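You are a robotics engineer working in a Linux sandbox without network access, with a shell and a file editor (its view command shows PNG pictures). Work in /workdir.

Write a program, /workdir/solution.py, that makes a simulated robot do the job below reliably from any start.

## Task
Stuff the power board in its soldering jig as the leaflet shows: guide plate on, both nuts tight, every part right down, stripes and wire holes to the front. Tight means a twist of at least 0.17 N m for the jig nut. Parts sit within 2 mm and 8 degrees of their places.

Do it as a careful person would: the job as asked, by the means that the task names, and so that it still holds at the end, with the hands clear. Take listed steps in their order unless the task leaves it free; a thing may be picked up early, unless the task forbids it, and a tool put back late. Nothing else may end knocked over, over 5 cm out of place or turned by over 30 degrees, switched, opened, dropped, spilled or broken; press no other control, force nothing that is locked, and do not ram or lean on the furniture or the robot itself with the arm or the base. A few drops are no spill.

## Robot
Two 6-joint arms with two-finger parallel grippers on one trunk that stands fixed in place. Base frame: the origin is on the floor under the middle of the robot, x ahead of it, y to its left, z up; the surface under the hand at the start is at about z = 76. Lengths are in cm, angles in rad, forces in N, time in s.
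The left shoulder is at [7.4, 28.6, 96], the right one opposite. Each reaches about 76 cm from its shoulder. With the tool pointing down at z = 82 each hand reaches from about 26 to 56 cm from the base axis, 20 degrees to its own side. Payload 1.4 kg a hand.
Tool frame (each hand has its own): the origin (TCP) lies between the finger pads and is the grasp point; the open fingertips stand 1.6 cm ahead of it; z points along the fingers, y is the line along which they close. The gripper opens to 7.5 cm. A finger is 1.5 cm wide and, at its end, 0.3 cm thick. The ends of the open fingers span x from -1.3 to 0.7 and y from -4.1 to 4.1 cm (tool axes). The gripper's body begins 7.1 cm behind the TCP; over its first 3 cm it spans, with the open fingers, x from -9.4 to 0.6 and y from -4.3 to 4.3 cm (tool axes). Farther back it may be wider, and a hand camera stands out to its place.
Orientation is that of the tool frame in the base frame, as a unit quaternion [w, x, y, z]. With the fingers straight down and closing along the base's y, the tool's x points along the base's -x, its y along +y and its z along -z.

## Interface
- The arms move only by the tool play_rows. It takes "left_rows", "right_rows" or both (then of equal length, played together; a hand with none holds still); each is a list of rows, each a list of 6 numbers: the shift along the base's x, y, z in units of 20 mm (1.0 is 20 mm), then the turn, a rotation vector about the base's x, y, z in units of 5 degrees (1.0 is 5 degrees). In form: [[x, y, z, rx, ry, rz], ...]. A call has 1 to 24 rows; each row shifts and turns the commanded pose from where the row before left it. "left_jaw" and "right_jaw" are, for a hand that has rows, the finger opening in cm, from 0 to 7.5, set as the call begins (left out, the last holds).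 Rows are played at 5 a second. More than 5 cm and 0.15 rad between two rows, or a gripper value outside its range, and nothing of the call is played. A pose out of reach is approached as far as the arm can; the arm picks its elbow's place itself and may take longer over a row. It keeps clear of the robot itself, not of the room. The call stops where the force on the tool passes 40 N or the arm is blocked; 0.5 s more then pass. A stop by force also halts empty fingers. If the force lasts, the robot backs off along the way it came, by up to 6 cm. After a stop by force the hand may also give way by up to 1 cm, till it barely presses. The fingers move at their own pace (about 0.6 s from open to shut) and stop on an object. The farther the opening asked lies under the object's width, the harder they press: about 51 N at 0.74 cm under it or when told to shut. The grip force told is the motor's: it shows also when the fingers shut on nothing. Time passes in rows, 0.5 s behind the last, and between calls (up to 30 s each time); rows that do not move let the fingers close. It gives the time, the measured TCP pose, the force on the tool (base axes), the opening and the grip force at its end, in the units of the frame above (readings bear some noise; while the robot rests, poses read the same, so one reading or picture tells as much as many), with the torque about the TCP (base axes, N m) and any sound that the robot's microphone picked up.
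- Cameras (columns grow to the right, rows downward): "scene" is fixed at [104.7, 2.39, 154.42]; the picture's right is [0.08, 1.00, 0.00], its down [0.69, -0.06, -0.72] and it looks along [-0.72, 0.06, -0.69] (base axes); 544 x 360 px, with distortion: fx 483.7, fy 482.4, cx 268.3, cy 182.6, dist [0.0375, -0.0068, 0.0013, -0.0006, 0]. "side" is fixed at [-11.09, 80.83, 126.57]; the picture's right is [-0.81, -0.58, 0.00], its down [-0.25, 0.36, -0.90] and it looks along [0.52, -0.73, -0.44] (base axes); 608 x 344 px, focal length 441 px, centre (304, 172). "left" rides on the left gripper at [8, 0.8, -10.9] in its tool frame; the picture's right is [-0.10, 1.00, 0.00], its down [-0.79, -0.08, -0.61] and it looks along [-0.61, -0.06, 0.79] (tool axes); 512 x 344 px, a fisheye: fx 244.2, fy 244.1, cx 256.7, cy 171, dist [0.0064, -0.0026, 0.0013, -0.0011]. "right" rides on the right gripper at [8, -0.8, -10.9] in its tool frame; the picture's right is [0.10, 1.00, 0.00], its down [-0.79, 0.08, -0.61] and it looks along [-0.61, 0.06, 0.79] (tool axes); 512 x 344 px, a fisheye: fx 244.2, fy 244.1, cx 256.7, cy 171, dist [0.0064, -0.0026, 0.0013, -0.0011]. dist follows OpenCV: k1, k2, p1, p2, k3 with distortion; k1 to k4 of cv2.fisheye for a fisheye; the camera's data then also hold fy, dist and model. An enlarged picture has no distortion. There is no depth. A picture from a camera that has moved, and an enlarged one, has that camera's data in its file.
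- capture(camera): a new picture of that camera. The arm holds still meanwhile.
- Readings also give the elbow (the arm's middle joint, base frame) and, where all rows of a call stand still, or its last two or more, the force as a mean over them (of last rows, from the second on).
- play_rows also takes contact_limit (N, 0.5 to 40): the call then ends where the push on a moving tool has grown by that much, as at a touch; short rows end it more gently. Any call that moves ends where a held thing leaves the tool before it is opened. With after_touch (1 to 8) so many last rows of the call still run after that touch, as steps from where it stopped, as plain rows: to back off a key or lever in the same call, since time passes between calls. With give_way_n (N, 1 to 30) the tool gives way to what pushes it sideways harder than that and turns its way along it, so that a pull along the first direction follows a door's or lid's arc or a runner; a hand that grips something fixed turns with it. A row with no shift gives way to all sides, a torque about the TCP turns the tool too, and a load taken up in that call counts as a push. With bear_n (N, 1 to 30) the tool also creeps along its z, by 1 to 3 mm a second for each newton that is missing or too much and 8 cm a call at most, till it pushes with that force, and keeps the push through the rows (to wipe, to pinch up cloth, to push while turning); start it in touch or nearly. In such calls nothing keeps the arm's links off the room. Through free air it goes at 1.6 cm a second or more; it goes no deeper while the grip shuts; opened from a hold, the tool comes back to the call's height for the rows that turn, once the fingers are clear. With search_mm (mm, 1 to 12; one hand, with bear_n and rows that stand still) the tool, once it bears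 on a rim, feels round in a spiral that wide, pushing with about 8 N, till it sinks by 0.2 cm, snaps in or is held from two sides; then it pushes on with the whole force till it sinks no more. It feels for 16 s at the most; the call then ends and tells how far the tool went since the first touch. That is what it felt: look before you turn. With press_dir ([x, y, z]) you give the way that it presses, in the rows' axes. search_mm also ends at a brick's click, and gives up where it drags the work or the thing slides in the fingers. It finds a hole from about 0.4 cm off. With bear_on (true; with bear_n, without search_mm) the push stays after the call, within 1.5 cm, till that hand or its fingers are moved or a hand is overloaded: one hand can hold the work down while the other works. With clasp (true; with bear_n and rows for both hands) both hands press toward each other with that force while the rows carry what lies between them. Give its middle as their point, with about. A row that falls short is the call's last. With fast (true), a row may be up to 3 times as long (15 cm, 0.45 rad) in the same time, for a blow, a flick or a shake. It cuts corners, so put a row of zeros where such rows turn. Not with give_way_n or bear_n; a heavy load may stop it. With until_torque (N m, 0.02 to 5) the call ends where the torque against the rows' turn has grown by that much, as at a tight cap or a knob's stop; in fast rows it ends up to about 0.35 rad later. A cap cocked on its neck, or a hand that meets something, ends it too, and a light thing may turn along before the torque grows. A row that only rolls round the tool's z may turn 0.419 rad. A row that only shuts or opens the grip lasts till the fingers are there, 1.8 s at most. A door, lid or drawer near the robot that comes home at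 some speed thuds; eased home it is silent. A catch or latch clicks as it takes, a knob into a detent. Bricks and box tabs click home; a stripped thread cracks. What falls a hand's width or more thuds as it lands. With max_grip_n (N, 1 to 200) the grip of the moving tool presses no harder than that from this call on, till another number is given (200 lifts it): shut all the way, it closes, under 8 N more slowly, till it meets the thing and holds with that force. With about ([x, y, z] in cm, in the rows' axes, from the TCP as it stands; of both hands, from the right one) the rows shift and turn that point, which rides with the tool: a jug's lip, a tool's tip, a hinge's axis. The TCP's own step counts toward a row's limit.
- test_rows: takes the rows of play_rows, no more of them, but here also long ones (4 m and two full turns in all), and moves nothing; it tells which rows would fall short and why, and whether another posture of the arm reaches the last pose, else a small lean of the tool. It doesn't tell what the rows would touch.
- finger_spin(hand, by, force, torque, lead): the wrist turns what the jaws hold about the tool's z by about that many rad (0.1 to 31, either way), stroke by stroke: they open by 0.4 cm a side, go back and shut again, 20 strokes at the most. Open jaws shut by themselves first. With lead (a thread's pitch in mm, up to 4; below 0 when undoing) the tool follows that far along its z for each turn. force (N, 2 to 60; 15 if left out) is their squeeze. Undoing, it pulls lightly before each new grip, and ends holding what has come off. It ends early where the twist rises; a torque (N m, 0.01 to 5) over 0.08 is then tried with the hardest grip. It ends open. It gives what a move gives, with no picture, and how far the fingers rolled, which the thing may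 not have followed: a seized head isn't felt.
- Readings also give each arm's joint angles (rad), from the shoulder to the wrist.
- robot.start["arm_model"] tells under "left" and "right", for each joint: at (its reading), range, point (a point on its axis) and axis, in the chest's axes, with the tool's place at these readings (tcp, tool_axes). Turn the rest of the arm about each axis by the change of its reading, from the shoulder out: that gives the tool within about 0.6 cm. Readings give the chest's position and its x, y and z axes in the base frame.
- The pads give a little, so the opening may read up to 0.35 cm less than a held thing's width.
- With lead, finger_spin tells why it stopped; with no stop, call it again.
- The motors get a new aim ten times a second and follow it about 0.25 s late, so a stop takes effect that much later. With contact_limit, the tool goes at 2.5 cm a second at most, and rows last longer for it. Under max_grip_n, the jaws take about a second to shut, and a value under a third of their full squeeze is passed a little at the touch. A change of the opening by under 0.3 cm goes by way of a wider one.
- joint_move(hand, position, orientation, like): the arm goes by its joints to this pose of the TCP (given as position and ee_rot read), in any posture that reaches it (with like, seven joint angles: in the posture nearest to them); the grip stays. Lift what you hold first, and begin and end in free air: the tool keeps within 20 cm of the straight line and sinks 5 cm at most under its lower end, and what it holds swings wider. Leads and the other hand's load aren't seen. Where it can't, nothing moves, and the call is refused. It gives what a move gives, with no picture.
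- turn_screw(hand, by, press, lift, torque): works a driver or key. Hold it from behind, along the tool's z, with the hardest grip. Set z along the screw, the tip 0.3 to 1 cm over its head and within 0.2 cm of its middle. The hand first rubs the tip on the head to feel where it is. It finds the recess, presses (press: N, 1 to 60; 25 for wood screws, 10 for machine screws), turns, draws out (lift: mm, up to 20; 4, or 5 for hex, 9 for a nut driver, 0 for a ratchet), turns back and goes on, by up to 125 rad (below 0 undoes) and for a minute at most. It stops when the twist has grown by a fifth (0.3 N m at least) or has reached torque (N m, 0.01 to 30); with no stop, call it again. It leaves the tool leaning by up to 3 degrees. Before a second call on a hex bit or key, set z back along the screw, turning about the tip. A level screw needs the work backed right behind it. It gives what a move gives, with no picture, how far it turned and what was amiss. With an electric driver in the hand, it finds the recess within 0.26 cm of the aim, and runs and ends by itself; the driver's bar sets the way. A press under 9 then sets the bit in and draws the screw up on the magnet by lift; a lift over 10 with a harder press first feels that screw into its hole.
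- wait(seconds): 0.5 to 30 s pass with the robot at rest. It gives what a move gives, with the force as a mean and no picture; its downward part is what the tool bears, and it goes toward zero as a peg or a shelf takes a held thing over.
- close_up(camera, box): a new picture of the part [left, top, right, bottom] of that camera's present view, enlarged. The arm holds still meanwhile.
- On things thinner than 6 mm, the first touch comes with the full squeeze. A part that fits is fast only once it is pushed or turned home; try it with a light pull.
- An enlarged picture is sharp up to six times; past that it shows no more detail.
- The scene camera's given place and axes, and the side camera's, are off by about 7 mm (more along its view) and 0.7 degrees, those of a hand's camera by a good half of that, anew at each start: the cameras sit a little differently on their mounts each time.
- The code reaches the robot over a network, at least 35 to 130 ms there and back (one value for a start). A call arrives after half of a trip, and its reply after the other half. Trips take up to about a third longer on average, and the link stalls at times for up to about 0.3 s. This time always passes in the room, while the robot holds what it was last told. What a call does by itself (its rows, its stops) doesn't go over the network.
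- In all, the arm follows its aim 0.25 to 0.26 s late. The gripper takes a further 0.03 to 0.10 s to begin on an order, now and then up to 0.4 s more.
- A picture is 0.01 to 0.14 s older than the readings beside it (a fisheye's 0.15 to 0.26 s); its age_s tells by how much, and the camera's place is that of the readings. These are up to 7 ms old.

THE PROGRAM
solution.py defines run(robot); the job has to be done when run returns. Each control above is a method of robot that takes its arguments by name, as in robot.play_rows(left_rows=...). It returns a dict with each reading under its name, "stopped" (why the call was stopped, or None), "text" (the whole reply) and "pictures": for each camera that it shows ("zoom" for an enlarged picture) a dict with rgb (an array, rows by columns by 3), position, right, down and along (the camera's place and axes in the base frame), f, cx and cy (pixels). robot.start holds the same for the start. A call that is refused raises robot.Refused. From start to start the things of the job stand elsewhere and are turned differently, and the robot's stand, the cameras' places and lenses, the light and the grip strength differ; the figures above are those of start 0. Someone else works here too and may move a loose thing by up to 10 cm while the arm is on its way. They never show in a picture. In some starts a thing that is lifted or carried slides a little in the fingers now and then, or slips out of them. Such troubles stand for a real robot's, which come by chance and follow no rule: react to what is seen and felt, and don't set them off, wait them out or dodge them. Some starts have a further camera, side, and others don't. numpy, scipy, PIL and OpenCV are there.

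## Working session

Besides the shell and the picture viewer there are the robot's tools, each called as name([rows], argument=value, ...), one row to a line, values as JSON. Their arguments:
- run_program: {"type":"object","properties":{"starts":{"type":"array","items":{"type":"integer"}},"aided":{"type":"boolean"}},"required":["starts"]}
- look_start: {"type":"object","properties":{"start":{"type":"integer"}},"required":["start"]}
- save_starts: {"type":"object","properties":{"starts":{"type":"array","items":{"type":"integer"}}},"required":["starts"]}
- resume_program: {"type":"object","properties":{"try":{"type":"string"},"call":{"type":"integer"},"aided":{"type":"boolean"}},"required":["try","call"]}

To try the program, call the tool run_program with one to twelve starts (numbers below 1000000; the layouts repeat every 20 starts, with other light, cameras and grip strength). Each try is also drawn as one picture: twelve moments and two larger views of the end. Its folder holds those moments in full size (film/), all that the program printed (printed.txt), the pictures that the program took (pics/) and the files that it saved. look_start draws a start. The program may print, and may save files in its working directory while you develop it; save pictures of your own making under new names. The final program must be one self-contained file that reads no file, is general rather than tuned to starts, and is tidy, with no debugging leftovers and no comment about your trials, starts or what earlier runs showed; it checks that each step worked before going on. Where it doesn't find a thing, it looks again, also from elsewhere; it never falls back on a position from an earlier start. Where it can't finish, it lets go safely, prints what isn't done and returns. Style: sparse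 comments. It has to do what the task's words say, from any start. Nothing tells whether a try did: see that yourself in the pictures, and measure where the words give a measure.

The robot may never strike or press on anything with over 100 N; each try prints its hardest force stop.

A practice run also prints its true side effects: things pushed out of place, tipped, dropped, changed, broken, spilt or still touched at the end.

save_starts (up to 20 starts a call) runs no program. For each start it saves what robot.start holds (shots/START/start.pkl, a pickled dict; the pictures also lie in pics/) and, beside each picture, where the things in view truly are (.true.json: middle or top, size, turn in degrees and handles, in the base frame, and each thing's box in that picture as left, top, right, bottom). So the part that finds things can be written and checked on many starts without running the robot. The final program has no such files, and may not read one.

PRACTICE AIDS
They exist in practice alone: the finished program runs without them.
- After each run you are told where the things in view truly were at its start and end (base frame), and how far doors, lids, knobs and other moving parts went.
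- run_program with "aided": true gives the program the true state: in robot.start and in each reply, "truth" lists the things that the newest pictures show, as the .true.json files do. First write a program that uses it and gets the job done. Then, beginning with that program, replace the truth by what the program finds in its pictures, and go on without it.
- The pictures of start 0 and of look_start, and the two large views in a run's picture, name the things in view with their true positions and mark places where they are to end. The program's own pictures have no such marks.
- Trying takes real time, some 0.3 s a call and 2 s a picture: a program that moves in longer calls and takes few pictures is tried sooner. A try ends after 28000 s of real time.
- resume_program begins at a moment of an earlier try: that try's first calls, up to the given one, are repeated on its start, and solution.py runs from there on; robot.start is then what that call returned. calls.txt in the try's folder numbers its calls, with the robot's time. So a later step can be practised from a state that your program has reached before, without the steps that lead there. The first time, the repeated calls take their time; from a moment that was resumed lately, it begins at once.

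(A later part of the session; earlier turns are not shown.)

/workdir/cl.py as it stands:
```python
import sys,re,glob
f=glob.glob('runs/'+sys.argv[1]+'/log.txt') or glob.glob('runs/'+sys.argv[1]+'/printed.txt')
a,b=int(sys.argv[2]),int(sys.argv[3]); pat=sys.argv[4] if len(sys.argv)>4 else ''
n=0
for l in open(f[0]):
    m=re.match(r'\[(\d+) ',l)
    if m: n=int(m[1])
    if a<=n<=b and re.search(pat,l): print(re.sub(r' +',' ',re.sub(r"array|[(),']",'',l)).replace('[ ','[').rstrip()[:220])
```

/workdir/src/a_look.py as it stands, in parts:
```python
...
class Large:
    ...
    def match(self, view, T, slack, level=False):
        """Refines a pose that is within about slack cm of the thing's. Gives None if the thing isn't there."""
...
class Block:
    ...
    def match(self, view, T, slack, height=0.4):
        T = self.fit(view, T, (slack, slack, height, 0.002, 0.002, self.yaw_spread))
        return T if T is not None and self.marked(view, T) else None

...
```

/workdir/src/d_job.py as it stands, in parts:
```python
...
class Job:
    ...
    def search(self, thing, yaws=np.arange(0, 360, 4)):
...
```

run_program(starts=[1,5,6,7,3,4,12,15])

```text
start 1: the program ran to its end; ended at 1460 s after 899 calls; force stops 0; side effects: none; picture: runs/024_start1/film.png
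truly, at the start (base frame, cm): bare power board middle [45.2, 30.5, 79.0], turned 0.0 degrees; guide plate middle [45.2, 45.5, 78.9], turned 0.0 degrees; transformer middle [52.4, -8.4, 78.8], turned -90.0 degrees; ring choke middle [52.4, -15.2, 78.9], turned -90.0 degrees; large capacitor middle [52.4, -21.6, 79.0], turned -90.0 degrees; large capacitor middle [52.4, -27.6, 79.0], turned -90.0 degrees; small capacitor middle [47.2, -21.6, 78.5], turned -90.0 degrees; small capacitor middle [47.2, -27.6, 78.5], turned -90.0 degrees; film capacitor middle [47.0, -8.4, 78.3], turned -90.0 degrees; film capacitor middle [47.0, -14.8, 78.3], turned -90.0 degrees; relay middle [42.2, -8.4, 78.3], turned -90.0 degrees; relay middle [42.2, -14.8, 78.3], turned -90.0 degrees; relay middle [42.2, -21.6, 78.3], turned -90.0 degrees; relay middle [42.2, -27.6, 78.3], turned -90.0 degrees; three-way terminal middle [37.6, -14.8, 78.3], turned -90.0 degrees; three-way terminal middle [37.6, -21.6, 78.3], turned -90.0 degrees
truly, at the end (base frame, cm): bare power board middle [46.5, 10.0, 80.2], turned -90.0 degrees; guide plate middle [46.5, 9.9, 80.6], turned -90.0 degrees; transformer middle [52.5, -8.4, 78.8], turned -90.0 degrees; ring choke middle [51.2, 11.9, 80.4], turned -90.0 degrees; large capacitor middle [52.5, -21.6, 79.0], turned -90.0 degrees; large capacitor middle [52.5, -27.6, 79.0], turned -90.0 degrees; small capacitor middle [47.5, 5.5, 80.1], turned -90.0 degrees; small capacitor middle [47.4, 2.1, 80.1], turned -90.0 degrees; film capacitor middle [47.1, 18.0, 79.9], turned -90.0 degrees; film capacitor middle [45.9, -14.5, 78.0], turned -98.0 degrees; relay middle [44.3, 18.0, 79.9], turned -90.0 degrees; relay middle [41.1, -15.0, 78.7], turned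 -94.0 degrees; relay middle [44.3, 5.6, 79.9], turned -90.0 degrees; relay middle [44.3, 2.0, 79.9], turned -90.0 degrees; three-way terminal middle [38.8, -14.2, 78.1], turned -94.0 degrees; three-way terminal middle [41.4, 12.4, 79.9], turned -90.0 degrees
[18 27s] jig [ 46.82   9.81  79.64  -0.    -0.   -92.83]
[76 117s] plate done [-0.11 -0.12 -0.08  0.    0.    0.15]
[121 188s] two-way (-7.2, -5.1) [ 0.05 -0.01  0.02 -0.9 ] left 12
[184 283s] TROUBLE the three-way terminal won't go into its window
[193 305s] TROUBLE a three-way terminal isn't where it was
[284 464s] three-w (-2.4, -5.1) [-0.02 -0.1   0.11  0.1 ] right 27
[318 512s] three-w (2.4, -5.1) [-0.01 -0.1   0.15  0.69] right 15
[320 516s] TROUBLE a three-way terminal isn't where it was
[366 610s] TROUBLE a three-way terminal isn't where it was
[412 703s] TROUBLE a three-way terminal isn't where it was
[443 748s] relay (-8.0, -2.2) [ 0.02 -0.03  0.08 -0.28] left 21
[507 836s] TROUBLE the relay won't go into its window
[582 950s] TROUBLE the relay won't go into its window
[592 966s] TROUBLE a relay isn't where it was
[615 1002s] relay (4.4, -2.2) [ 0.04 -0.21  0.17  1.54] right 18
[639 1036s] relay (8.0, -2.2) [-0.02 -0.12  0.18  0.95] right 12
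[663 1069s] small c (4.4, 1.0) [ 0.03 -0.07  0.13  1.47] right 24
[684 1100s] small c (7.8, 1.0) [ 0.05 -0.09  0.14 -0.44] right 18
[739 1184s] film ca (-8.0, 0.6) [ 0.01 -0.02  0.07  0.11] left 33
[804 1290s] TROUBLE the film capacitor won't go into its window
[812 1305s] TROUBLE a film capacitor isn't where it was
[856 1393s] TROUBLE can't find a film capacitor
[858 1402s] TROUBLE a ring choke isn't where it was
[860 1407s] TROUBLE a ring choke isn't where it was
[899 1460s] TROUBLE a pose is out of the right arm's reach
[899 1460s] TROUBLE a pose is out of the right arm's reach
[899 1460s] TROUBLE a pose is out of the right arm's reach
[899 1460s] TROUBLE a pose is out of the right arm's reach
[899 1460s] TROUBLE a pose is out of the right arm's reach
[899 1460s] TROUBLE a pose is out of the right arm's reach
[899 1460s] TROUBLE a pose is out of the right arm's reach
[899 1460s] TROUBLE a pose is out of the right arm's reach
[899 1460s] TROUBLE a pose is out of the right arm's reach
[899 1460s] TROUBLE a pose is out of the right arm's reach
[899 1460s] END wall 4611

start 5: the program ran to its end; ended at 976 s after 686 calls; force stops 0; side effects: none; picture: runs/024_start5/film.png
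truly, at the start (base frame, cm): bare power board middle [45.2, 30.5, 79.0], turned 0.0 degrees; guide plate middle [45.2, 45.5, 78.9], turned 0.0 degrees; transformer middle [52.4, -8.4, 78.8], turned -90.0 degrees; ring choke middle [52.4, -15.2, 78.9], turned -90.0 degrees; large capacitor middle [52.4, -21.6, 79.0], turned -90.0 degrees; large capacitor middle [52.4, -27.6, 79.0], turned -90.0 degrees; small capacitor middle [47.2, -21.6, 78.5], turned -90.0 degrees; small capacitor middle [47.2, -27.6, 78.5], turned -90.0 degrees; film capacitor middle [47.0, -8.4, 78.3], turned -90.0 degrees; film capacitor middle [47.0, -14.8, 78.3], turned -90.0 degrees; relay middle [42.2, -8.4, 78.3], turned -90.0 degrees; relay middle [42.2, -14.8, 78.3], turned -90.0 degrees; relay middle [42.2, -21.6, 78.3], turned -90.0 degrees; relay middle [42.2, -27.6, 78.3], turned -90.0 degrees; three-way terminal middle [37.6, -14.8, 78.3], turned -90.0 degrees; three-way terminal middle [37.6, -21.6, 78.3], turned -90.0 degrees
truly, at the end (base frame, cm): bare power board middle [46.4, 10.0, 80.2], turned -90.0 degrees; guide plate middle [46.4, 9.9, 80.6], turned -90.0 degrees; transformer middle [50.4, 17.2, 80.4], turned -90.0 degrees; ring choke middle [51.2, 11.9, 80.4], turned -91.0 degrees; large capacitor middle [50.9, 7.0, 80.6], turned -89.0 degrees; large capacitor middle [50.9, 2.5, 80.6], turned -90.0 degrees; small capacitor middle [47.3, 5.5, 80.1], turned -92.0 degrees; small capacitor middle [47.3, 2.2, 80.1], turned -89.0 degrees; film capacitor middle [47.0, 18.0, 79.9], turned -90.0 degrees; film capacitor middle [47.0, 14.2, 79.9], turned -90.0 degrees; relay middle [44.2, 18.0, 79.9], turned -90.0 degrees; relay middle [44.2, 14.4, 79.9], turned -90.0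 degrees; relay middle [44.2, 5.6, 79.9], turned -90.0 degrees; relay middle [44.2, 1.9, 79.9], turned -92.0 degrees; three-way terminal middle [41.3, 12.4, 79.9], turned -90.0 degrees; three-way terminal middle [41.3, 7.6, 79.9], turned -90.0 degrees
[18 27s] jig [ 46.71  10.46  79.77   0.     0.   -88.55]
[72 114s] plate done [-0.09 -0.04 -0.07  0.    0.    0.04]
[136 221s] two-way (-7.2, -5.1) [ 0.06  0.12 -0.1  -2.33] left 12
[169 273s] three-w (-2.4, -5.1) [ 0.   -0.04  0.04 -0.64] left 30
[192 306s] three-w (2.4, -5.1) [ 0.04 -0.15  0.13 -0.05] right 15
[216 343s] three-w (7.2, -5.1) [-0.04 -0.09  0.15 -0.15] right 12
[252 392s] relay (-8.0, -2.2) [-0.01 -0.11  0.08 -0.55] left 21
[281 431s] relay (-4.4, -2.2) [-0.01 -0.02  0.04  0.03] left 39
[342 514s] relay (4.4, -2.2) [ 0.04 -0.1   0.11  0.53] right 15
[369 549s] relay (8.0, -2.2) [-0.02 -0.1   0.18  0.91] right 12
[401 589s] small c (4.4, 1.0) [ 0.04 -0.05  0.1   0.43] right 21
[430 626s] small c (7.8, 1.0) [-0.02 -0.01  0.11  0.33] right 15
[488 702s] film ca (-8.0, 0.6) [ 0.05  0.    0.05 -3.08] left 30
[522 743s] film ca (-4.2, 0.6) [ 0.01  0.15  0.   -0.36] left 48
[556 795s] ring ch (-2.0, 4.8) [ 0.01 -0.22  0.13 -0.09] right 45
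[606 865s] transfo (-7.2, 4.0) [-0.03 -0.06  0.06 -0.42] left 42
[651 932s] large c (3.0, 4.5) [-0.   -0.03  0.06  0.54] right 33
[686 976s] large c (7.4, 4.5) [0.18 0.03 0.01 0.2 ] right 24
[686 976s] END wall 3157

start 6: the program ran to its end; ended at 1045 s after 712 calls; force stops 0; side effects: none; picture: runs/024_start6/film.png
truly, at the start (base frame, cm): bare power board middle [45.2, 30.5, 79.0], turned 0.0 degrees; guide plate middle [45.2, 45.5, 78.9], turned 0.0 degrees; transformer middle [52.4, -8.4, 78.8], turned -90.0 degrees; ring choke middle [52.4, -15.2, 78.9], turned -90.0 degrees; large capacitor middle [52.4, -21.6, 79.0], turned -90.0 degrees; large capacitor middle [52.4, -27.6, 79.0], turned -90.0 degrees; small capacitor middle [47.2, -21.6, 78.5], turned -90.0 degrees; small capacitor middle [47.2, -27.6, 78.5], turned -90.0 degrees; film capacitor middle [47.0, -8.4, 78.3], turned -90.0 degrees; film capacitor middle [47.0, -14.8, 78.3], turned -90.0 degrees; relay middle [42.2, -8.4, 78.3], turned -90.0 degrees; relay middle [42.2, -14.8, 78.3], turned -90.0 degrees; relay middle [42.2, -21.6, 78.3], turned -90.0 degrees; relay middle [42.2, -27.6, 78.3], turned -90.0 degrees; three-way terminal middle [37.6, -14.8, 78.3], turned -90.0 degrees; three-way terminal middle [37.6, -21.6, 78.3], turned -90.0 degrees
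truly, at the end (base frame, cm): bare power board middle [46.4, 10.0, 80.2], turned -90.0 degrees; guide plate middle [46.4, 9.9, 80.6], turned -90.0 degrees; transformer middle [50.4, 17.2, 80.4], turned -90.0 degrees; ring choke middle [51.2, 12.0, 80.4], turned -90.0 degrees; large capacitor middle [50.9, 2.5, 80.6], turned -90.0 degrees; large capacitor middle [50.9, 7.0, 80.6], turned -89.0 degrees; small capacitor middle [47.4, 5.5, 80.1], turned -88.0 degrees; small capacitor middle [47.4, 2.1, 80.1], turned -90.0 degrees; film capacitor middle [47.2, 17.9, 80.2], turned -90.0 degrees; film capacitor middle [47.0, 14.2, 79.9], turned -90.0 degrees; relay middle [44.2, 18.0, 79.9], turned -90.0 degrees; relay middle [44.2, 14.4, 79.9], turned -90.0 degrees; relay middle [44.2, 5.6, 79.9], turned -90.0 degrees; relay middle [44.2, 2.0, 79.9], turned -90.0 degrees; three-way terminal middle [36.2, -14.7, 78.1], turned -89.0 degrees; three-way terminal middle [41.3, 7.6, 79.9], turned -90.0 degrees
[18 26s] jig [ 47.13  10.61  79.86   0.     0.   -89.1 ]
[77 114s] plate done [-0.1  -0.12 -0.09  0.    0.    0.12]
[147 223s] two-way (-7.2, -5.1) [-0.01  0.02 -0.04 -0.02] left 12
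[211 323s] TROUBLE the three-way terminal won't go into its window
[219 337s] TROUBLE a three-way terminal isn't where it was
[229 364s] TROUBLE a three-way terminal isn't where it was
[253 400s] three-w (2.4, -5.1) [ 0.05 -0.13  0.11 -0.04] right 18
[275 430s] three-w (7.2, -5.1) [-0.01 -0.05  0.09  0.05] right 12
[299 469s] relay (-8.0, -2.2) [ 0.01 -0.04  0.1   1.31] left 24
[332 510s] relay (-4.4, -2.2) [-0.03 -0.05  0.07  1.34] left 42
[358 546s] relay (4.4, -2.2) [-0.   -0.14  0.15  0.62] right 18
[390 585s] relay (8.0, -2.2) [ 0.03 -0.13  0.13 -0.01] right 12
[423 630s] small c (4.4, 1.0) [-0.02 -0.06  0.1   0.87] right 27
[449 664s] small c (7.8, 1.0) [ 0.04 -0.06  0.11 -0.4 ] right 18
[495 736s] film ca (-8.0, 0.6) [ 0.01  0.17  0.01 -0.03] left 33
[522 770s] film ca (-4.2, 0.6) [-0.05  0.06  0.03  0.26] left 51
[549 810s] ring ch (-2.0, 4.8) [ 0.14 -0.01  0.02 -0.41] right 48
[576 851s] transfo (-7.2, 4.0) [-0.1  -0.03  0.03 -0.83] left 45
[648 955s] TROUBLE the large capacitor won't go into its window
[680 1000s] large c (3.0, 4.5) [0.   0.13 0.01 0.8 ] right 36
[712 1045s] large c (7.4, 4.5) [0.05 0.04 0.18 0.05] right 27
[712 1045s] END wall 3395

start 7: the program ran to its end; ended at 977 s after 662 calls; force stops 0; side effects: none; picture: runs/024_start7/film.png
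truly, at the start (base frame, cm): bare power board middle [45.2, 30.5, 79.0], turned 0.0 degrees; guide plate middle [45.2, 45.5, 78.9], turned 0.0 degrees; transformer middle [52.4, -8.4, 78.8], turned -90.0 degrees; ring choke middle [52.4, -15.2, 78.9], turned -90.0 degrees; large capacitor middle [52.4, -21.6, 79.0], turned -90.0 degrees; large capacitor middle [52.4, -27.6, 79.0], turned -90.0 degrees; small capacitor middle [47.2, -21.6, 78.5], turned -90.0 degrees; small capacitor middle [47.2, -27.6, 78.5], turned -90.0 degrees; film capacitor middle [47.0, -8.4, 78.3], turned -90.0 degrees; film capacitor middle [47.0, -14.8, 78.3], turned -90.0 degrees; relay middle [42.2, -8.4, 78.3], turned -90.0 degrees; relay middle [42.2, -14.8, 78.3], turned -90.0 degrees; relay middle [42.2, -21.6, 78.3], turned -90.0 degrees; relay middle [42.2, -27.6, 78.3], turned -90.0 degrees; three-way terminal middle [37.6, -14.8, 78.3], turned -90.0 degrees; three-way terminal middle [37.6, -21.6, 78.3], turned -90.0 degrees
truly, at the end (base frame, cm): bare power board middle [46.4, 10.0, 80.2], turned -90.0 degrees; guide plate middle [46.4, 10.0, 80.6], turned -90.0 degrees; transformer middle [50.4, 17.2, 80.4], turned -90.0 degrees; ring choke middle [51.2, 12.0, 80.4], turned -90.0 degrees; large capacitor middle [50.9, 7.0, 80.6], turned -90.0 degrees; large capacitor middle [50.9, 2.6, 80.6], turned -90.0 degrees; small capacitor middle [47.4, 5.6, 80.1], turned -79.0 degrees; small capacitor middle [47.4, 2.2, 80.1], turned -89.0 degrees; film capacitor middle [45.7, -8.6, 78.0], turned -88.0 degrees; film capacitor middle [47.0, 14.2, 79.9], turned -90.0 degrees; relay middle [44.2, 18.0, 79.9], turned -90.0 degrees; relay middle [44.2, 14.4, 79.9], turned -90.0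 degrees; relay middle [44.2, 5.6, 79.9], turned -90.0 degrees; relay middle [44.2, 2.0, 79.9], turned -90.0 degrees; three-way terminal middle [36.4, -14.5, 78.1], turned -88.0 degrees; three-way terminal middle [41.3, 7.6, 79.9], turned -90.0 degrees
[18 26s] jig [ 46.16   9.69  79.39  -0.    -0.   -90.01]
[75 119s] plate done [-0.03 -0.06  0.01  0.    0.    0.06]
[127 204s] two-way (-7.2, -5.1) [ 0.02  0.07 -0.03  0.05] left 12
[206 312s] TROUBLE the three-way terminal won't go into its window
[214 326s] TROUBLE a three-way terminal isn't where it was
[220 346s] TROUBLE a three-way terminal isn't where it was
[247 384s] three-w (2.4, -5.1) [-0.01 -0.12  0.12  0.61] right 15
[274 418s] three-w (7.2, -5.1) [-0.04 -0.06  0.13  0.14] right 12
[303 461s] relay (-8.0, -2.2) [-0.   -0.07  0.13 -0.05] left 18
[329 496s] relay (-4.4, -2.2) [ 0.02 -0.14  0.12 -0.04] left 39
[360 535s] relay (4.4, -2.2) [ 0.05 -0.1   0.09 -0.03] right 15
[383 565s] relay (8.0, -2.2) [-0.02 -0.2   0.21  1.55] right 12
[406 597s] small c (4.4, 1.0) [ 0.03 -0.04  0.08  1.01] right 24
[429 628s] small c (7.8, 1.0) [ 0.03 -0.04  0.12 -0.08] right 18
[502 738s] TROUBLE the film capacitor won't go into its window
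[510 753s] TROUBLE a film capacitor isn't where it was
[516 772s] TROUBLE a film capacitor isn't where it was
[542 806s] film ca (-4.2, 0.6) [ 0.04  0.06  0.04 -0.59] left 48
[570 844s] ring ch (-2.0, 4.8) [-0.17 -0.01  0.04  0.85] right 45
[594 881s] transfo (-7.2, 4.0) [ 0.04 -0.05  0.08 -0.07] left 39
[635 936s] large c (3.0, 4.5) [ 0.01 -0.02  0.04  0.01] right 33
[662 977s] large c (7.4, 4.5) [0.   0.06 0.16 0.32] right 27
[662 977s] END wall 3292

start 3: the program ran to its end; ended at 718 s after 418 calls; force stops 1, the hardest at 40 N; side effects: power guide is still touched; power nut1 is still touched; picture: runs/024_start3/film.png
truly, at the start (base frame, cm): bare power board middle [45.2, 30.5, 79.0], turned 0.0 degrees; guide plate middle [45.2, 45.5, 78.9], turned 0.0 degrees; transformer middle [52.4, -8.4, 78.8], turned -90.0 degrees; ring choke middle [52.4, -15.2, 78.9], turned -90.0 degrees; large capacitor middle [52.4, -21.6, 79.0], turned -90.0 degrees; large capacitor middle [52.4, -27.6, 79.0], turned -90.0 degrees; small capacitor middle [47.2, -21.6, 78.5], turned -90.0 degrees; small capacitor middle [47.2, -27.6, 78.5], turned -90.0 degrees; film capacitor middle [47.0, -8.4, 78.3], turned -90.0 degrees; film capacitor middle [47.0, -14.8, 78.3], turned -90.0 degrees; relay middle [42.2, -8.4, 78.3], turned -90.0 degrees; relay middle [42.2, -14.8, 78.3], turned -90.0 degrees; relay middle [42.2, -21.6, 78.3], turned -90.0 degrees; relay middle [42.2, -27.6, 78.3], turned -90.0 degrees; three-way terminal middle [37.6, -14.8, 78.3], turned -90.0 degrees; three-way terminal middle [37.6, -21.6, 78.3], turned -90.0 degrees
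truly, at the end (base frame, cm): bare power board middle [46.5, 10.0, 80.2], turned -90.0 degrees; guide plate middle [46.5, 10.1, 80.6], turned -90.0 degrees; transformer middle [52.4, -8.4, 78.8], turned -90.0 degrees; ring choke middle [52.4, -15.2, 78.9], turned -90.0 degrees; large capacitor middle [52.4, -21.6, 79.0], turned -90.0 degrees; large capacitor middle [52.4, -27.6, 79.0], turned -90.0 degrees; small capacitor middle [47.2, -21.6, 78.5], turned -90.0 degrees; small capacitor middle [47.2, -27.6, 78.5], turned -90.0 degrees; film capacitor middle [47.0, -8.4, 78.3], turned -90.0 degrees; film capacitor middle [47.0, -14.8, 78.3], turned -90.0 degrees; relay middle [42.2, -8.4, 78.3], turned -90.0 degrees; relay middle [42.2, -14.8, 78.3], turned -90.0 degrees; relay middle [42.2, -21.6, 78.3], turned -90.0 degrees; relay middle [42.2, -27.6, 78.3], turned -90.0 degrees; three-way terminal middle [37.6, -14.8, 78.3], turned -90.0 degrees; three-way terminal middle [37.6, -21.6, 78.3], turned -90.0 degrees
[20 29s] jig [ 46.12   9.19  78.93  -0.    -0.   -93.39]
[105 155s] plate done [-0.07 -0.01 -0.01  0.    0.    0.09]
[144 223s] nut started left 10 100 -120
[289 503s] strokes 1.93/0.10 1.88/0.13 1.82/0.08 1.76/0.11 1.69/0.09 1.64/0.08 1.58/0.04 1.52/0.07 1.45/0.09 1.40/0.09 1.37/0.05 1.36/0.09 1.36/0.10 1.37/0.09 1.37/0.09 1.37/0.10 1.37/0.12 1.37/0.12 1.37/0.12 1.37/0.12 1.37/0.11 1.37/0.14 1.37/0.15 1.37/0.15 15.6
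[316 547s] tight 2.30: 0.15 Nm 7 N; 2.20: 0.06 Nm 12 N; 2.10: 0.19 Nm 19 N; 2.00: 0.33 Nm 24 N; 1.85: 0.19 Nm 28 N; 1.70: 0.79 Nm 42 N; 0.00: 0.10 Nm 38 N;
[342 592s] nut started right 10 125 -75
[418 718s] TROUBLE a pose is out of the right arm's reach
Traceback (most recent call last):
  File "solution.py", line 1397, in run
    script(job)
    ~~~~~~^^^^^
  File "solution.py", line 1439, in script
    for stud in STUDS: attempt(job, nut_test, job, stud, stud is STUDS[0])
                       ~~~~~~~^^^^^^^^^^^^^^^^^^^^^^^^^^^^^^^^^^^^^^^^^^^^
  File "solution.py", line 1406, in attempt
    try: return step(*args)
                ~~~~^^^^^^^
  File "solution.py", line 1414, in nut_test
    job.start_nut(axis, *room)
    ~~~~~~~~~~~~~^^^^^^^^^^^^^
  File "solution.py", line 1218, in start_nut
    nut = min(self.pieces(NUT), key=lambda piece: (self.doubts(piece), apart(piece.place, axis)))
ValueError: min() iterable argument is empty
[418 718s] END wall 2455

start 4: the program ran to its end; ended at 457 s after 254 calls; force stops 0; side effects: power nut1 is still touched; picture: runs/024_start4/film.png
truly, at the start (base frame, cm): bare power board middle [45.2, 30.5, 79.0], turned 0.0 degrees; guide plate middle [45.2, 45.5, 78.9], turned 0.0 degrees; transformer middle [52.4, -8.4, 78.8], turned -90.0 degrees; ring choke middle [52.4, -15.2, 78.9], turned -90.0 degrees; large capacitor middle [52.4, -21.6, 79.0], turned -90.0 degrees; large capacitor middle [52.4, -27.6, 79.0], turned -90.0 degrees; small capacitor middle [47.2, -21.6, 78.5], turned -90.0 degrees; small capacitor middle [47.2, -27.6, 78.5], turned -90.0 degrees; film capacitor middle [47.0, -8.4, 78.3], turned -90.0 degrees; film capacitor middle [47.0, -14.8, 78.3], turned -90.0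 degrees; relay middle [42.2, -8.4, 78.3], turned -90.0 degrees; relay middle [42.2, -14.8, 78.3], turned -90.0 degrees; relay middle [42.2, -21.6, 78.3], turned -90.0 degrees; relay middle [42.2, -27.6, 78.3], turned -90.0 degrees; three-way terminal middle [37.6, -14.8, 78.3], turned -90.0 degrees; three-way terminal middle [37.6, -21.6, 78.3], turned -90.0 degrees
truly, at the end (base frame, cm): bare power board middle [46.4, 10.0, 80.2], turned -90.0 degrees; guide plate middle [46.4, 10.0, 80.6], turned -90.0 degrees; transformer middle [52.4, -8.4, 78.8], turned -90.0 degrees; ring choke middle [52.4, -15.2, 78.9], turned -90.0 degrees; large capacitor middle [52.4, -21.6, 79.0], turned -90.0 degrees; large capacitor middle [52.4, -27.6, 79.0], turned -90.0 degrees; small capacitor middle [47.2, -21.6, 78.5], turned -90.0 degrees; small capacitor middle [47.2, -27.6, 78.5], turned -90.0 degrees; film capacitor middle [47.0, -8.4, 78.3], turned -90.0 degrees; film capacitor middle [47.0, -14.8, 78.3], turned -90.0 degrees; relay middle [42.2, -8.4, 78.3], turned -90.0 degrees; relay middle [42.2, -14.8, 78.3], turned -90.0 degrees; relay middle [42.2, -21.6, 78.3], turned -90.0 degrees; relay middle [42.2, -27.6, 78.3], turned -90.0 degrees; three-way terminal middle [37.6, -14.8, 78.3], turned -90.0 degrees; three-way terminal middle [37.6, -21.6, 78.3], turned -90.0 degrees
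[22 34s] jig [ 47.    10.14  79.77  -0.    -0.   -91.45]
[68 112s] plate done [-0.02 -0.11 -0.02  0.    0.   -0.02]
[97 170s] nut started left 10 100 -125
[177 330s] strokes 1.95/0.10 1.87/0.10 1.81/0.13 1.75/0.08 1.69/0.13 1.64/0.14 1.58/0.12 1.51/0.09 1.45/0.12 1.39/0.22 1.37/-0.05 1.38/-0.02 1.37/0.27 16.5
[203 374s] tight 2.30: 0.12 Nm 10 N; 2.20: 0.23 Nm 16 N; 2.10: 0.24 Nm 19 N; 2.00: 0.19 Nm 25 N; 1.85: 0.06 Nm 18 N; 1.70: 0.28 Nm 35 N; 0.00: 0.77 Nm 59 N;
[216 395s] TROUBLE the fingers missed the nut
[247 448s] nut started right 20 115 -50
[254 457s] TROUBLE a pose is out of the right arm's reach
Traceback (most recent call last):
  File "solution.py", line 1397, in run
    script(job)
    ~~~~~~^^^^^
  File "solution.py", line 1439, in script
    for stud in STUDS: attempt(job, nut_test, job, stud, stud is STUDS[0])
                       ~~~~~~~^^^^^^^^^^^^^^^^^^^^^^^^^^^^^^^^^^^^^^^^^^^^
  File "solution.py", line 1406, in attempt
    try: return step(*args)
                ~~~~^^^^^^^
  File "solution.py", line 1414, in nut_test
    job.start_nut(axis, *room)
    ~~~~~~~~~~~~~^^^^^^^^^^^^^
  File "solution.py", line 1218, in start_nut
    nut = min(self.pieces(NUT), key=lambda piece: (self.doubts(piece), apart(piece.place, axis)))
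ValueError: min() iterable argument is empty
[254 457s] END wall 1516

start 12: the program ran to its end; ended at 624 s after 346 calls; force stops 0; side effects: none; picture: runs/024_start12/film.png
truly, at the start (base frame, cm): bare power board middle [45.2, 30.5, 79.0], turned 0.0 degrees; guide plate middle [45.2, 45.5, 78.9], turned 0.0 degrees; transformer middle [52.4, -8.4, 78.8], turned -90.0 degrees; ring choke middle [52.4, -15.2, 78.9], turned -90.0 degrees; large capacitor middle [52.4, -21.6, 79.0], turned -90.0 degrees; large capacitor middle [52.4, -27.6, 79.0], turned -90.0 degrees; small capacitor middle [47.2, -21.6, 78.5], turned -90.0 degrees; small capacitor middle [47.2, -27.6, 78.5], turned -90.0 degrees; film capacitor middle [47.0, -8.4, 78.3], turned -90.0 degrees; film capacitor middle [47.0, -14.8, 78.3], turned -90.0 degrees; relay middle [42.2, -8.4, 78.3], turned -90.0 degrees; relay middle [42.2, -14.8, 78.3], turned -90.0 degrees; relay middle [42.2, -21.6, 78.3], turned -90.0 degrees; relay middle [42.2, -27.6, 78.3], turned -90.0 degrees; three-way terminal middle [37.6, -14.8, 78.3], turned -90.0 degrees; three-way terminal middle [37.6, -21.6, 78.3], turned -90.0 degrees
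truly, at the end (base frame, cm): bare power board middle [46.4, 10.0, 80.2], turned -90.0 degrees; guide plate middle [46.4, 10.1, 80.6], turned -90.0 degrees; transformer middle [52.4, -8.4, 78.8], turned -90.0 degrees; ring choke middle [52.4, -15.2, 78.9], turned -90.0 degrees; large capacitor middle [52.4, -21.6, 79.0], turned -90.0 degrees; large capacitor middle [52.4, -27.6, 79.0], turned -90.0 degrees; small capacitor middle [47.2, -21.6, 78.5], turned -90.0 degrees; small capacitor middle [47.2, -27.6, 78.5], turned -90.0 degrees; film capacitor middle [47.0, -8.4, 78.3], turned -90.0 degrees; film capacitor middle [47.0, -14.8, 78.3], turned -90.0 degrees; relay middle [42.2, -8.4, 78.3], turned -90.0 degrees; relay middle [42.2, -14.8, 78.3], turned -90.0 degrees; relay middle [42.2, -21.6, 78.3], turned -90.0 degrees; relay middle [42.2, -27.6, 78.3], turned -90.0 degrees; three-way terminal middle [37.6, -14.8, 78.3], turned -90.0 degrees; three-way terminal middle [37.6, -21.6, 78.3], turned -90.0 degrees
[18 27s] jig [ 46.31   9.46  79.29  -0.    -0.   -91.39]
[65 108s] plate done [-0.09 -0.04 -0.03  0.    0.    0.12]
[102 176s] nut started left 10 100 -125
[250 472s] strokes 1.96/0.08 1.90/0.09 1.84/0.10 1.77/0.09 1.71/0.09 1.66/0.06 1.59/0.11 1.53/0.10 1.47/0.10 1.40/0.09 1.38/0.00 1.39/0.08 1.39/0.11 1.39/0.11 1.39/0.13 1.39/0.11 1.39/0.10 1.40/0.14 1.39/0.14 1.38/-0.03 1.39/0.16 1.39/0.18 1.40/0.12 1.40/0.21 15.4
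[275 516s] tight 2.30: -0.04 Nm 4 N; 2.20: 0.19 Nm 15 N; 2.10: 0.25 Nm 20 N; 2.00: 0.22 Nm 26 N; 1.85: 0.16 Nm 26 N; 1.70: 0.71 Nm 47 N; 0.00: 0.92 Nm 52 N;
[288 538s] TROUBLE a pose is out of the right arm's reach
[303 559s] TROUBLE a pose is out of the right arm's reach
[337 611s] nut started right 10 125 -80
[346 624s] TROUBLE a pose is out of the right arm's reach
[346 624s] END wall 2018

start 15: the program ran to its end; ended at 767 s after 388 calls; force stops 0; side effects: power film1 is still touched; picture: runs/024_start15/film.png
truly, at the start (base frame, cm): bare power board middle [45.2, 30.5, 79.0], turned 0.0 degrees; guide plate middle [45.2, 45.5, 78.9], turned 0.0 degrees; transformer middle [52.4, -8.4, 78.8], turned -90.0 degrees; ring choke middle [52.4, -15.2, 78.9], turned -90.0 degrees; large capacitor middle [52.4, -21.6, 79.0], turned -90.0 degrees; large capacitor middle [52.4, -27.6, 79.0], turned -90.0 degrees; small capacitor middle [47.2, -21.6, 78.5], turned -90.0 degrees; small capacitor middle [47.2, -27.6, 78.5], turned -90.0 degrees; film capacitor middle [47.0, -8.4, 78.3], turned -90.0 degrees; film capacitor middle [47.0, -14.8, 78.3], turned -90.0 degrees; relay middle [42.2, -8.4, 78.3], turned -90.0 degrees; relay middle [42.2, -14.8, 78.3], turned -90.0 degrees; relay middle [42.2, -21.6, 78.3], turned -90.0 degrees; relay middle [42.2, -27.6, 78.3], turned -90.0 degrees; three-way terminal middle [37.6, -14.8, 78.3], turned -90.0 degrees; three-way terminal middle [37.6, -21.6, 78.3], turned -90.0 degrees
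truly, at the end (base frame, cm): bare power board middle [46.4, 10.0, 80.2], turned -90.0 degrees; guide plate middle [46.4, 10.1, 80.6], turned -90.0 degrees; transformer middle [52.4, -8.4, 78.8], turned -90.0 degrees; ring choke middle [52.4, -15.2, 78.9], turned -90.0 degrees; large capacitor middle [52.4, -21.6, 79.0], turned -90.0 degrees; large capacitor middle [52.4, -27.6, 79.0], turned -90.0 degrees; small capacitor middle [47.2, -21.6, 78.5], turned -90.0 degrees; small capacitor middle [47.2, -27.6, 78.5], turned -90.0 degrees; film capacitor middle [47.0, -8.4, 78.3], turned -90.0 degrees; film capacitor middle [47.1, -14.8, 78.4], turned -90.0 degrees; relay middle [42.2, -8.4, 78.3], turned -90.0 degrees; relay middle [42.2, -14.8, 78.3], turned -90.0 degrees; relay middle [42.2, -21.6, 78.3], turned -90.0 degrees; relay middle [42.2, -27.6, 78.3], turned -90.0 degrees; three-way terminal middle [37.6, -14.8, 78.3], turned -90.0 degrees; three-way terminal middle [37.6, -21.6, 78.3], turned -90.0 degrees
[20 29s] jig [ 46.47   9.94  79.42   0.     0.   -89.27]
[74 120s] plate done [-0.01 -0.12 -0.08  0.    0.   -0.12]
[105 181s] nut started left 10 100 -125
[253 477s] strokes 1.93/0.13 1.86/0.11 1.81/0.13 1.74/0.07 1.68/0.10 1.63/0.12 1.57/0.11 1.51/0.12 1.45/0.11 1.38/0.13 1.36/0.11 1.36/0.14 1.36/0.14 1.36/0.17 1.36/0.17 1.36/0.18 1.35/0.18 1.36/0.20 1.36/0.21 1.37/0.21 1.36/0.20 1.35/0.20 1.36/0.25 22.3
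[277 521s] tight 2.30: 0.18 Nm 8 N; 2.20: 0.14 Nm 19 N; 2.10: 0.43 Nm 25 N; 2.00: 0.15 Nm 30 N; 1.85: 0.16 Nm 31 N; 1.70: 0.62 Nm 51 N; 0.00: 0.36 Nm 57 N;
[296 551s] TROUBLE the nut slipped out of the fingers
[342 659s] TROUBLE can't find a nut
[388 767s] TROUBLE a nut isn't where it was
[388 767s] END wall 2170
```

```bash
cd /workdir; grep -h -i -E "crack|thud|sound|heard|click" runs/024_start*/log.txt | cut -c1-250 | head; cat > ins.py <<'E'
import sys,re,glob,numpy as np
# one line per insertion attempt: corner offsets after each phase
for f in sorted(glob.glob('runs/'+sys.argv[1]+'/log.txt')):
    cur=[];rows=[]
    for l in open(f):
        m=re.match(r'\[(\d+) \d+s\] (dipped|swept|pushed|pressed|shaken|\w+ed) \[(.*?)\] \[(.*?)\] F',l)
        if m:
            c=np.array(m[3].split(),float);o=np.array(m[4].split(),float)
            if m[2]=='dipped': rows.append(['%s'%m[1]])
            rows[-1].append('%s %5.2f %5.2f %4.2f'%(m[2][:2],*c)+(' y%.1f'%o[5] if m[2] in('dipped','pressed') else ''))
        m=re.match(r'\[(\d+) \d+s\] (.{7}) \((.*?)\) (.*) (left|right) (\d+)',l) or re.match(r'\[(\d+) \d+s\] TROUBLE (.*window)',l)
        if m:
            if len(rows)>=int(sys.argv[2]) and re.search(sys.argv[3] if len(sys.argv)>3 else '',l):
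                print(f.split('/')[1],l.strip())
                for r in rows: print('   ',' | '.join(r))
            rows=[]
E
python ins.py '024_start[57]' 2
```

```text
024_start5 [136 221s] two-way (-7.2, -5.1) [ 0.06  0.12 -0.1  -2.33] left 12
    103 | di  0.05 -0.21 0.76 y0.2 | sw  1.11  0.65 0.87 | pu -0.31 -0.01 0.60 | pr -0.33  0.19 0.69 y-0.0 | sh  0.15  0.18 0.62 | sh  0.24  0.48 0.66
    118 | di -0.24 -0.35 0.77 y0.2 | sw  0.49  0.48 0.59 | pu -0.08  0.02 0.40 | pr -0.01  0.22 0.66 y-0.2 | sh -0.01  0.35 0.64 | sh -0.01  0.35 0.64
    129 | di  0.00 -0.15 0.24 y0.2 | sw  0.22  0.15 0.46 | pu -0.13 -0.43 0.16 | pr  0.02 -0.08 0.01 y-0.2
024_start5 [401 589s] small c (4.4, 1.0) [ 0.04 -0.05  0.1   0.43] right 21
    245 | di  0.06 -0.12 0.40 y0.1 | sw  0.20 -0.02 0.23 | pu -0.08 -0.24 0.12 | pr  0.04 -0.08 0.14 y-0.4
    274 | di -0.10 -0.17 0.62 y0.1 | sw  0.28  0.12 0.71 | pu  0.02 -0.07 0.50 | pr -0.06 -0.16 0.10 y0.4
    300 | di  0.09 -0.19 0.76 y0.0 | sw -1.75  1.40 1.32 | pu -0.56  0.34 0.74 | pr  0.09 -0.10 0.71 y-0.3 | sh -0.93 -0.27 0.98
    311 | di  0.34 -0.36 0.80 y-0.1 | sw -1.81  1.69 1.41 | pu -0.60  0.43 0.79 | pr -0.40  0.15 0.63 y-0.1 | sh -0.42  0.17 0.70 | sh -1.22  0.99 1.95
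    335 | di  0.03 -0.03 0.93 y0.1 | sw -0.40  0.38 1.01 | pu  0.11 -0.20 0.56 | pr  0.13 -0.10 0.11 y-0.2
    362 | di  0.07 -0.17 0.76 y-0.1 | sw -0.39  0.25 0.62 | pu -0.01 -0.20 0.38 | pr -0.02 -0.17 0.12 y-0.1
    394 | di  0.18 -0.19 0.85 y0.2 | sw -0.28  0.39 0.69 | pu  0.14 -0.38 0.10 | pr -0.03 -0.17 -0.01 y0.1
024_start5 [488 702s] film ca (-8.0, 0.6) [ 0.05  0.    0.05 -3.08] left 30
    452 | di -0.06 -0.15 0.98 y-0.4 | sw  0.25  0.29 0.97 | pu  0.02 -0.02 0.75 | pr  0.18  0.30 1.10 y-0.1
    466 | di -0.10 -0.18 0.97 y0.1 | sw  0.26  0.32 1.05 | pu  0.05  0.09 0.85 | pr  0.24  0.31 1.05 y-0.1
    481 | di  0.09 -0.05 0.65 y-0.1 | sw  0.35  0.07 0.49 | pu -0.15 -0.25 0.20 | pr  0.12 -0.05 0.03 y0.2
024_start5 [556 795s] ring ch (-2.0, 4.8) [ 0.01 -0.22  0.13 -0.09] right 45
    538 | di  0.17 -0.01 0.77 y0.2 | sw -1.34  0.92 1.25 | pu  0.23  0.69 0.54 | pr  0.01  0.61 0.88 y-0.6
    548 | di  0.16 -0.16 0.93 y0.2 | sw -1.31  0.89 1.58 | pu  0.29  0.61 0.75 | pr  0.06  0.42 0.94 y-0.2 | sh  0.01 -0.09 0.13
024_start5 [606 865s] transfo (-7.2, 4.0) [-0.03 -0.06  0.06 -0.42] left 42
    576 | di -0.07 -0.13 0.79 y-0.0 | sw  1.39  1.43 1.20 | pu -0.95  0.01 0.74 | pr -0.46  0.26 0.87 y0.5
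    590 | di -0.13 -0.21 1.07 y0.2 | sw  1.27  1.05 1.32 | pu -0.76  0.46 0.73 | pr -0.44  0.47 0.87 y0.6
    599 | di  0.15  0.05 0.89 y-0.2 | sw  1.01  0.67 0.76 | pu -0.00  0.30 0.41 | pr  0.09  0.06 0.08 y-0.2
024_start5 [651 932s] large c (3.0, 4.5) [-0.   -0.03  0.06  0.54] right 33
    632 | di  0.08 -0.17 0.82 y0.2 | sw -1.47  1.11 1.31 | pu  0.05  0.52 0.46 | pr  0.01  0.63 0.65 y-0.4
    642 | di  0.04 -0.11 1.23 y0.5 | sw -1.81  1.59 2.72 | pu  0.83 -0.27 0.56 | pr  0.39 -0.13 0.68 y0.1 | sh -0.06  0.15 0.72 | sh -0.19 -0.02 0.22
024_start7 [127 204s] two-way (-7.2, -5.1) [ 0.02  0.07 -0.03  0.05] left 12
    106 | di -0.10 -0.20 0.81 y-0.1 | sw  0.44  0.26 0.57 | pu  0.29  0.08 0.53 | pr  0.21 -0.04 0.71 y-0.2 | sh  0.26  0.07 0.71 | sh  0.26  0.07 0.71
    120 | di -0.15 -0.30 0.73 y0.1 | sw  0.45  0.58 0.58 | pu  0.10  0.08 0.45 | pr -0.01 -0.20 -0.07 y0.1
024_start7 [206 312s] TROUBLE the three-way terminal won't go into its window
    152 | di -0.09  0.02 0.73 y0.2 | sw  0.27  0.38 0.77 | pu  0.03 -0.05 0.35 | pr  0.21  0.33 0.72 y0.0 | sh  0.07  0.39 0.75 | sh  0.05  0.39 0.75
    165 | di -0.10 -0.11 0.83 y-0.3 | sw  0.27  0.24 0.71 | pu  0.12 -0.02 0.49 | pr  0.36  0.31 0.79 y-0.2 | sh  0.28  0.34 0.81 | sh  0.25  0.36 0.81
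    182 | di  0.07  0.07 0.81 y-0.0 | sw  0.30  0.21 0.71 | pu  0.15 -0.04 0.51 | pr  0.43  0.32 0.83 y-0.2
    199 | di -0.11 -0.09 0.83 y-0.1 | sw  0.43  0.33 0.74 | pu  0.24  0.09 0.54 | pr  0.38  0.19 0.76 y-0.4 | sh  0.27  0.28 0.76 | sh  0.22  0.30 0.77
024_start7 [406 597s] small c (4.4, 1.0) [ 0.03 -0.04  0.08  1.01] right 24
    296 | di  0.01 -0.15 0.71 y0.0 | sw  0.16 -0.05 0.39 | pu -0.01 -0.35 0.24 | pr  0.02 -0.19 0.11 y-0.3
    322 | di -0.10 -0.20 0.54 y-0.2 | sw  0.05 -0.20 0.01 | pu -0.11 -0.46 -0.14 | pr  0.08 -0.12 0.01 y-0.1
    353 | di  0.05 -0.11 0.88 y-0.1 | sw -0.35  0.31 0.74 | pu -0.02 -0.04 0.51 | pr  0.05 -0.16 0.10 y-0.0
    376 | di -0.01 -0.10 0.79 y-0.2 | sw -0.37  0.27 0.66 | pu -0.05 -0.11 0.32 | pr  0.02 -0.24 0.03 y-0.0
    399 | di  0.21 -0.01 0.69 y-0.1 | sw -1.40  1.20 1.11 | pu -0.70  0.54 0.55 | pr -0.06  0.08 -0.09 y0.1
024_start7 [502 738s] TROUBLE the film capacitor won't go into its window
    449 | di -0.05 -0.16 0.63 y-0.2 | sw  0.38  0.54 0.84 | pu  0.07  0.11 0.48 | pr  0.13  0.17 0.66 y-0.1 | sh  0.06  0.46 0.76 | sh  0.06  0.46 0.76
    462 | di -0.26 -0.25 0.80 y0.1 | sw  0.32  0.24 0.59 | pu  0.05  0.14 0.49 | pr  0.10  0.24 0.71 y-0.2 | sh  0.01  0.39 0.73 | sh -0.04  0.41 0.73
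    484 | di  0.04 -0.10 0.91 y-0.2 | sw  0.32  0.28 0.98 | pu  0.19  0.15 0.89 | pr  0.29  0.28 1.00 y-0.3
    495 | di -0.06 -0.11 0.69 y-0.3 | sw  0.43  0.32 0.75 | pu  0.05 -0.04 0.44 | pr  0.10  0.21 0.76 y-0.2 | sh  0.01  0.31 0.80 | sh  0.01  0.31 0.80
024_start7 [635 936s] large c (3.0, 4.5) [ 0.01 -0.02  0.04  0.01] right 33
    614 | di  0.16 -0.12 0.68 y-0.5 | sw -1.54  1.23 1.48 | pu  1.03  0.04 0.53 | pr  0.23  0.52 0.63 y-0.4
    628 | di  0.18 -0.12 0.74 y0.1 | sw -0.71  0.60 0.77 | pu  0.03 -0.17 -0.13 | pr -0.06 -0.03 -0.16 y-0.1
```

```bash
cd /workdir && for s in 3 4 12 15; do echo == $s; grep -E "nut (down|turned|pulled)|TROUBLE|nut started|CALL.*stop" runs/024_start$s/log.txt | sed -E 's/ +/ /g' | awk '{printf "%s", substr($0,1,74); if ($0 ~ /nut down|nut turned/) printf " | "; else print ""}' | cut -c1-220; done; python cl.py 024_start15 283 300 "grip|sight|load|go |settle|CALL" | cut -c1-150;  python cl.py 024_start4 204 216 "grip|sight|load|go |settle|CALL|take" | cut -c1-150
```

```text
== 3
[141 214s] nut down [-0.05 -0.04 1.93 -0.68 -0.22 0.07] | [142 220s] nut turned [ 0.19 0.06 1.89 0.48 -1.68 0.02] | [143 221s] nut pulled [ 0.02 0.02 2.01 0.41 -1.36 -0.38]
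[144 223s] nut started left 10 100 -120
[339 583s] nut down [ 0.04 -0.03 2.04 -0.35 -0.08 -0.3 ] | [340 589s] nut turned [ 0.01 0.13 1.92 0.44 -0.42 0.01] | [341 590s] nut pulled [-0.04 0.12 2.01 0.41 -0.26 -0.27]
[342 592s] nut started right 10 125 -75
[403 694s] CALL play_rows {'fast': True} ['stopped in row 9 (right hand): 
[418 718s] CALL play_rows {'right_jaw': 2.2} ['stops so far: 1, the hardes
[418 718s] TROUBLE a pose is out of the right arm's reach
== 4
[94 161s] nut down [-0.05 0.03 1.89 -0.64 0. 0.12] | [95 167s] nut turned [-0.1 -0.06 1.83 -0.14 -0.55 -0.04] | [96 169s] nut pulled [-0.18 -0.05 1.91 -0.12 -0.32 -0.66]
[97 170s] nut started left 10 100 -125
[161 302s] CALL play_rows {'fast': True} ['stopped in row 17 (left hand): 
[169 315s] CALL play_rows {'fast': True} ['stopped in row 14 (left hand): 
[216 395s] TROUBLE the fingers missed the nut
[244 441s] nut down [ 0.03 0.09 2.12 0.34 -0.09 -0.24] | [245 446s] nut turned [ 1.15 0.07 0.73 0.19 -4.9 0.7 ] | [246 447s] nut pulled [ 0.09 0.1 1.83 0.99 -1.98 0.73]
[247 448s] nut started right 20 115 -50
[254 457s] TROUBLE a pose is out of the right arm's reach
== 12
[99 168s] nut down [-0.09 -0.11 2.02 -0.69 0.23 -0.22] | [100 173s] nut turned [ 0.18 0.05 1.94 0.01 -1.13 0.29] | [101 175s] nut pulled [ 0.15 0.01 2.01 -0.02 -1. 0.06]
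[102 176s] nut started left 10 100 -125
[170 313s] CALL play_rows {'fast': True} ['stopped in row 17 (left hand): 
[219 414s] CALL play_rows {'fast': True} ['stopped in row 11 (left hand): 
[257 484s] CALL play_rows {} ['stopped in row 9 (left hand): the held thin
[288 538s] TROUBLE a pose is out of the right arm's reach
[303 559s] TROUBLE a pose is out of the right arm's reach
[334 602s] nut down [-0.01 -0.06 1.82 -0.48 0.31 -0.45] | [335 608s] nut turned [ 0.05 -0.05 1.86 0.13 -0.96 0.01] | [336 610s] nut pulled [-0.07 -0.05 2.14 0.23 -0.81 -0.49]
[337 611s] nut started right 10 125 -80
[345 622s] CALL play_rows {'fast': True} ['stopped in row 3 (right hand): 
[346 624s] TROUBLE a pose is out of the right arm's reach
== 15
[102 173s] nut down [-0.05 0.05 1.97 -0.48 -0.07 -0.18] | [103 178s] nut turned [ 0.06 0.12 1.92 0.8 -1.48 0.31] | [104 180s] nut pulled [ 0.02 0.11 1.95 0.8 -1.38 -0.09]
[105 181s] nut started left 10 100 -125
[296 551s] CALL play_rows {} ['stopped in row 2 (right hand): the held thi
[296 551s] TROUBLE the nut slipped out of the fingers
[342 659s] TROUBLE can't find a nut
[388 767s] TROUBLE a nut isn't where it was
[283 534s] sight_small nut [4.08 -10.65 -1.45 0. 0. 0. ]
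[284 536s] go right [35.15 5.75 80.63] miss [-0.12 0.1 0.09 0.3 0.02 -0.24]
[285 536s] sight_small nut [4.09 -10.99 -1.17 0. 0. 0. ]
[286 538s] go right [34.81 5.74 79.4 ] miss [-0.21 0.21 -0.08 -0. 0.12 0.14]
[287 539s] settle True 1 [0.04 -0.11 -0.08 -0.27 0.19 0.16]
[288 540s] grip 0 2.37 57.8
[289 542s] go right [34.79 5.83 85.82] miss [-0.01 -0.13 0.4 -0.01 0. -0.01]
[290 542s] load nut [0.02 0.28 -0.25 0.48 -0.05 0. ] 0.93 55
[291 546s] go right [47.96 -2.29 85.82] miss [-0.27 0.34 -0.03 -0.2 -0.11 0.63]
[292 546s] load nut [-0.01 0.16 -0.13 0.27 0.01 0. ] 0.98 56
[293 548s] go right [48.03 -2.35 84.25] miss [0.12 0.35 -0.04 -0.01 -0.65 0.29]
[296 551s] CALL play_rows {} [stopped in row 2 right hand: the held thing left the tool; the commanded pose is now the measured one]
[297 556s] go right [26. -44. 95.] miss [0.23 0.03 0.32 -0.57 -0.88 -0.16]
[298 560s] go left [38. 13. 90.] miss [0.55 0.09 1.08 1.1 -1.64 0.36]
[300 563s] go left [44. 10. 90.5] miss [-0.37 0.25 -0.13 1.69 -0.04 -0.05]
[204 375s] grip 4.4 4.37 0.1
[205 376s] go left [46.92 21.47 85.21] miss [-0.25 0.08 -0.31 0.08 0.31 0. ]
[206 376s] take_stock 0
[207 381s] go left [26. 44. 95.] miss [-0. -0.06 -0.22 0.13 0.63 -0.43]
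[208 386s] go right [35.61 6.39 82.44] miss [-0.02 0.4 -0.05 0.39 0.46 -0.07]
[209 386s] sight_small nut [4.02 -10.63 -1.44 0. 0. 0. ]
[210 388s] go right [35.57 6.43 81.05] miss [0.37 0.72 0.79 1.41 -0.75 0.16]
[211 388s] sight_small nut [4.06 -11.47 -0.81 0. 0. 0. ]
[212 390s] go right [34.72 6.41 80.18] miss [0.3 0.84 0.63 1.18 -1.21 0.38]
[214 392s] settle True 2 [-0.04 -0.07 -0.01 0.21 0.04 -0.08]
[215 394s] grip 0 0.0 42.8
[216 395s] grip 4.4 4.4 0.1
```

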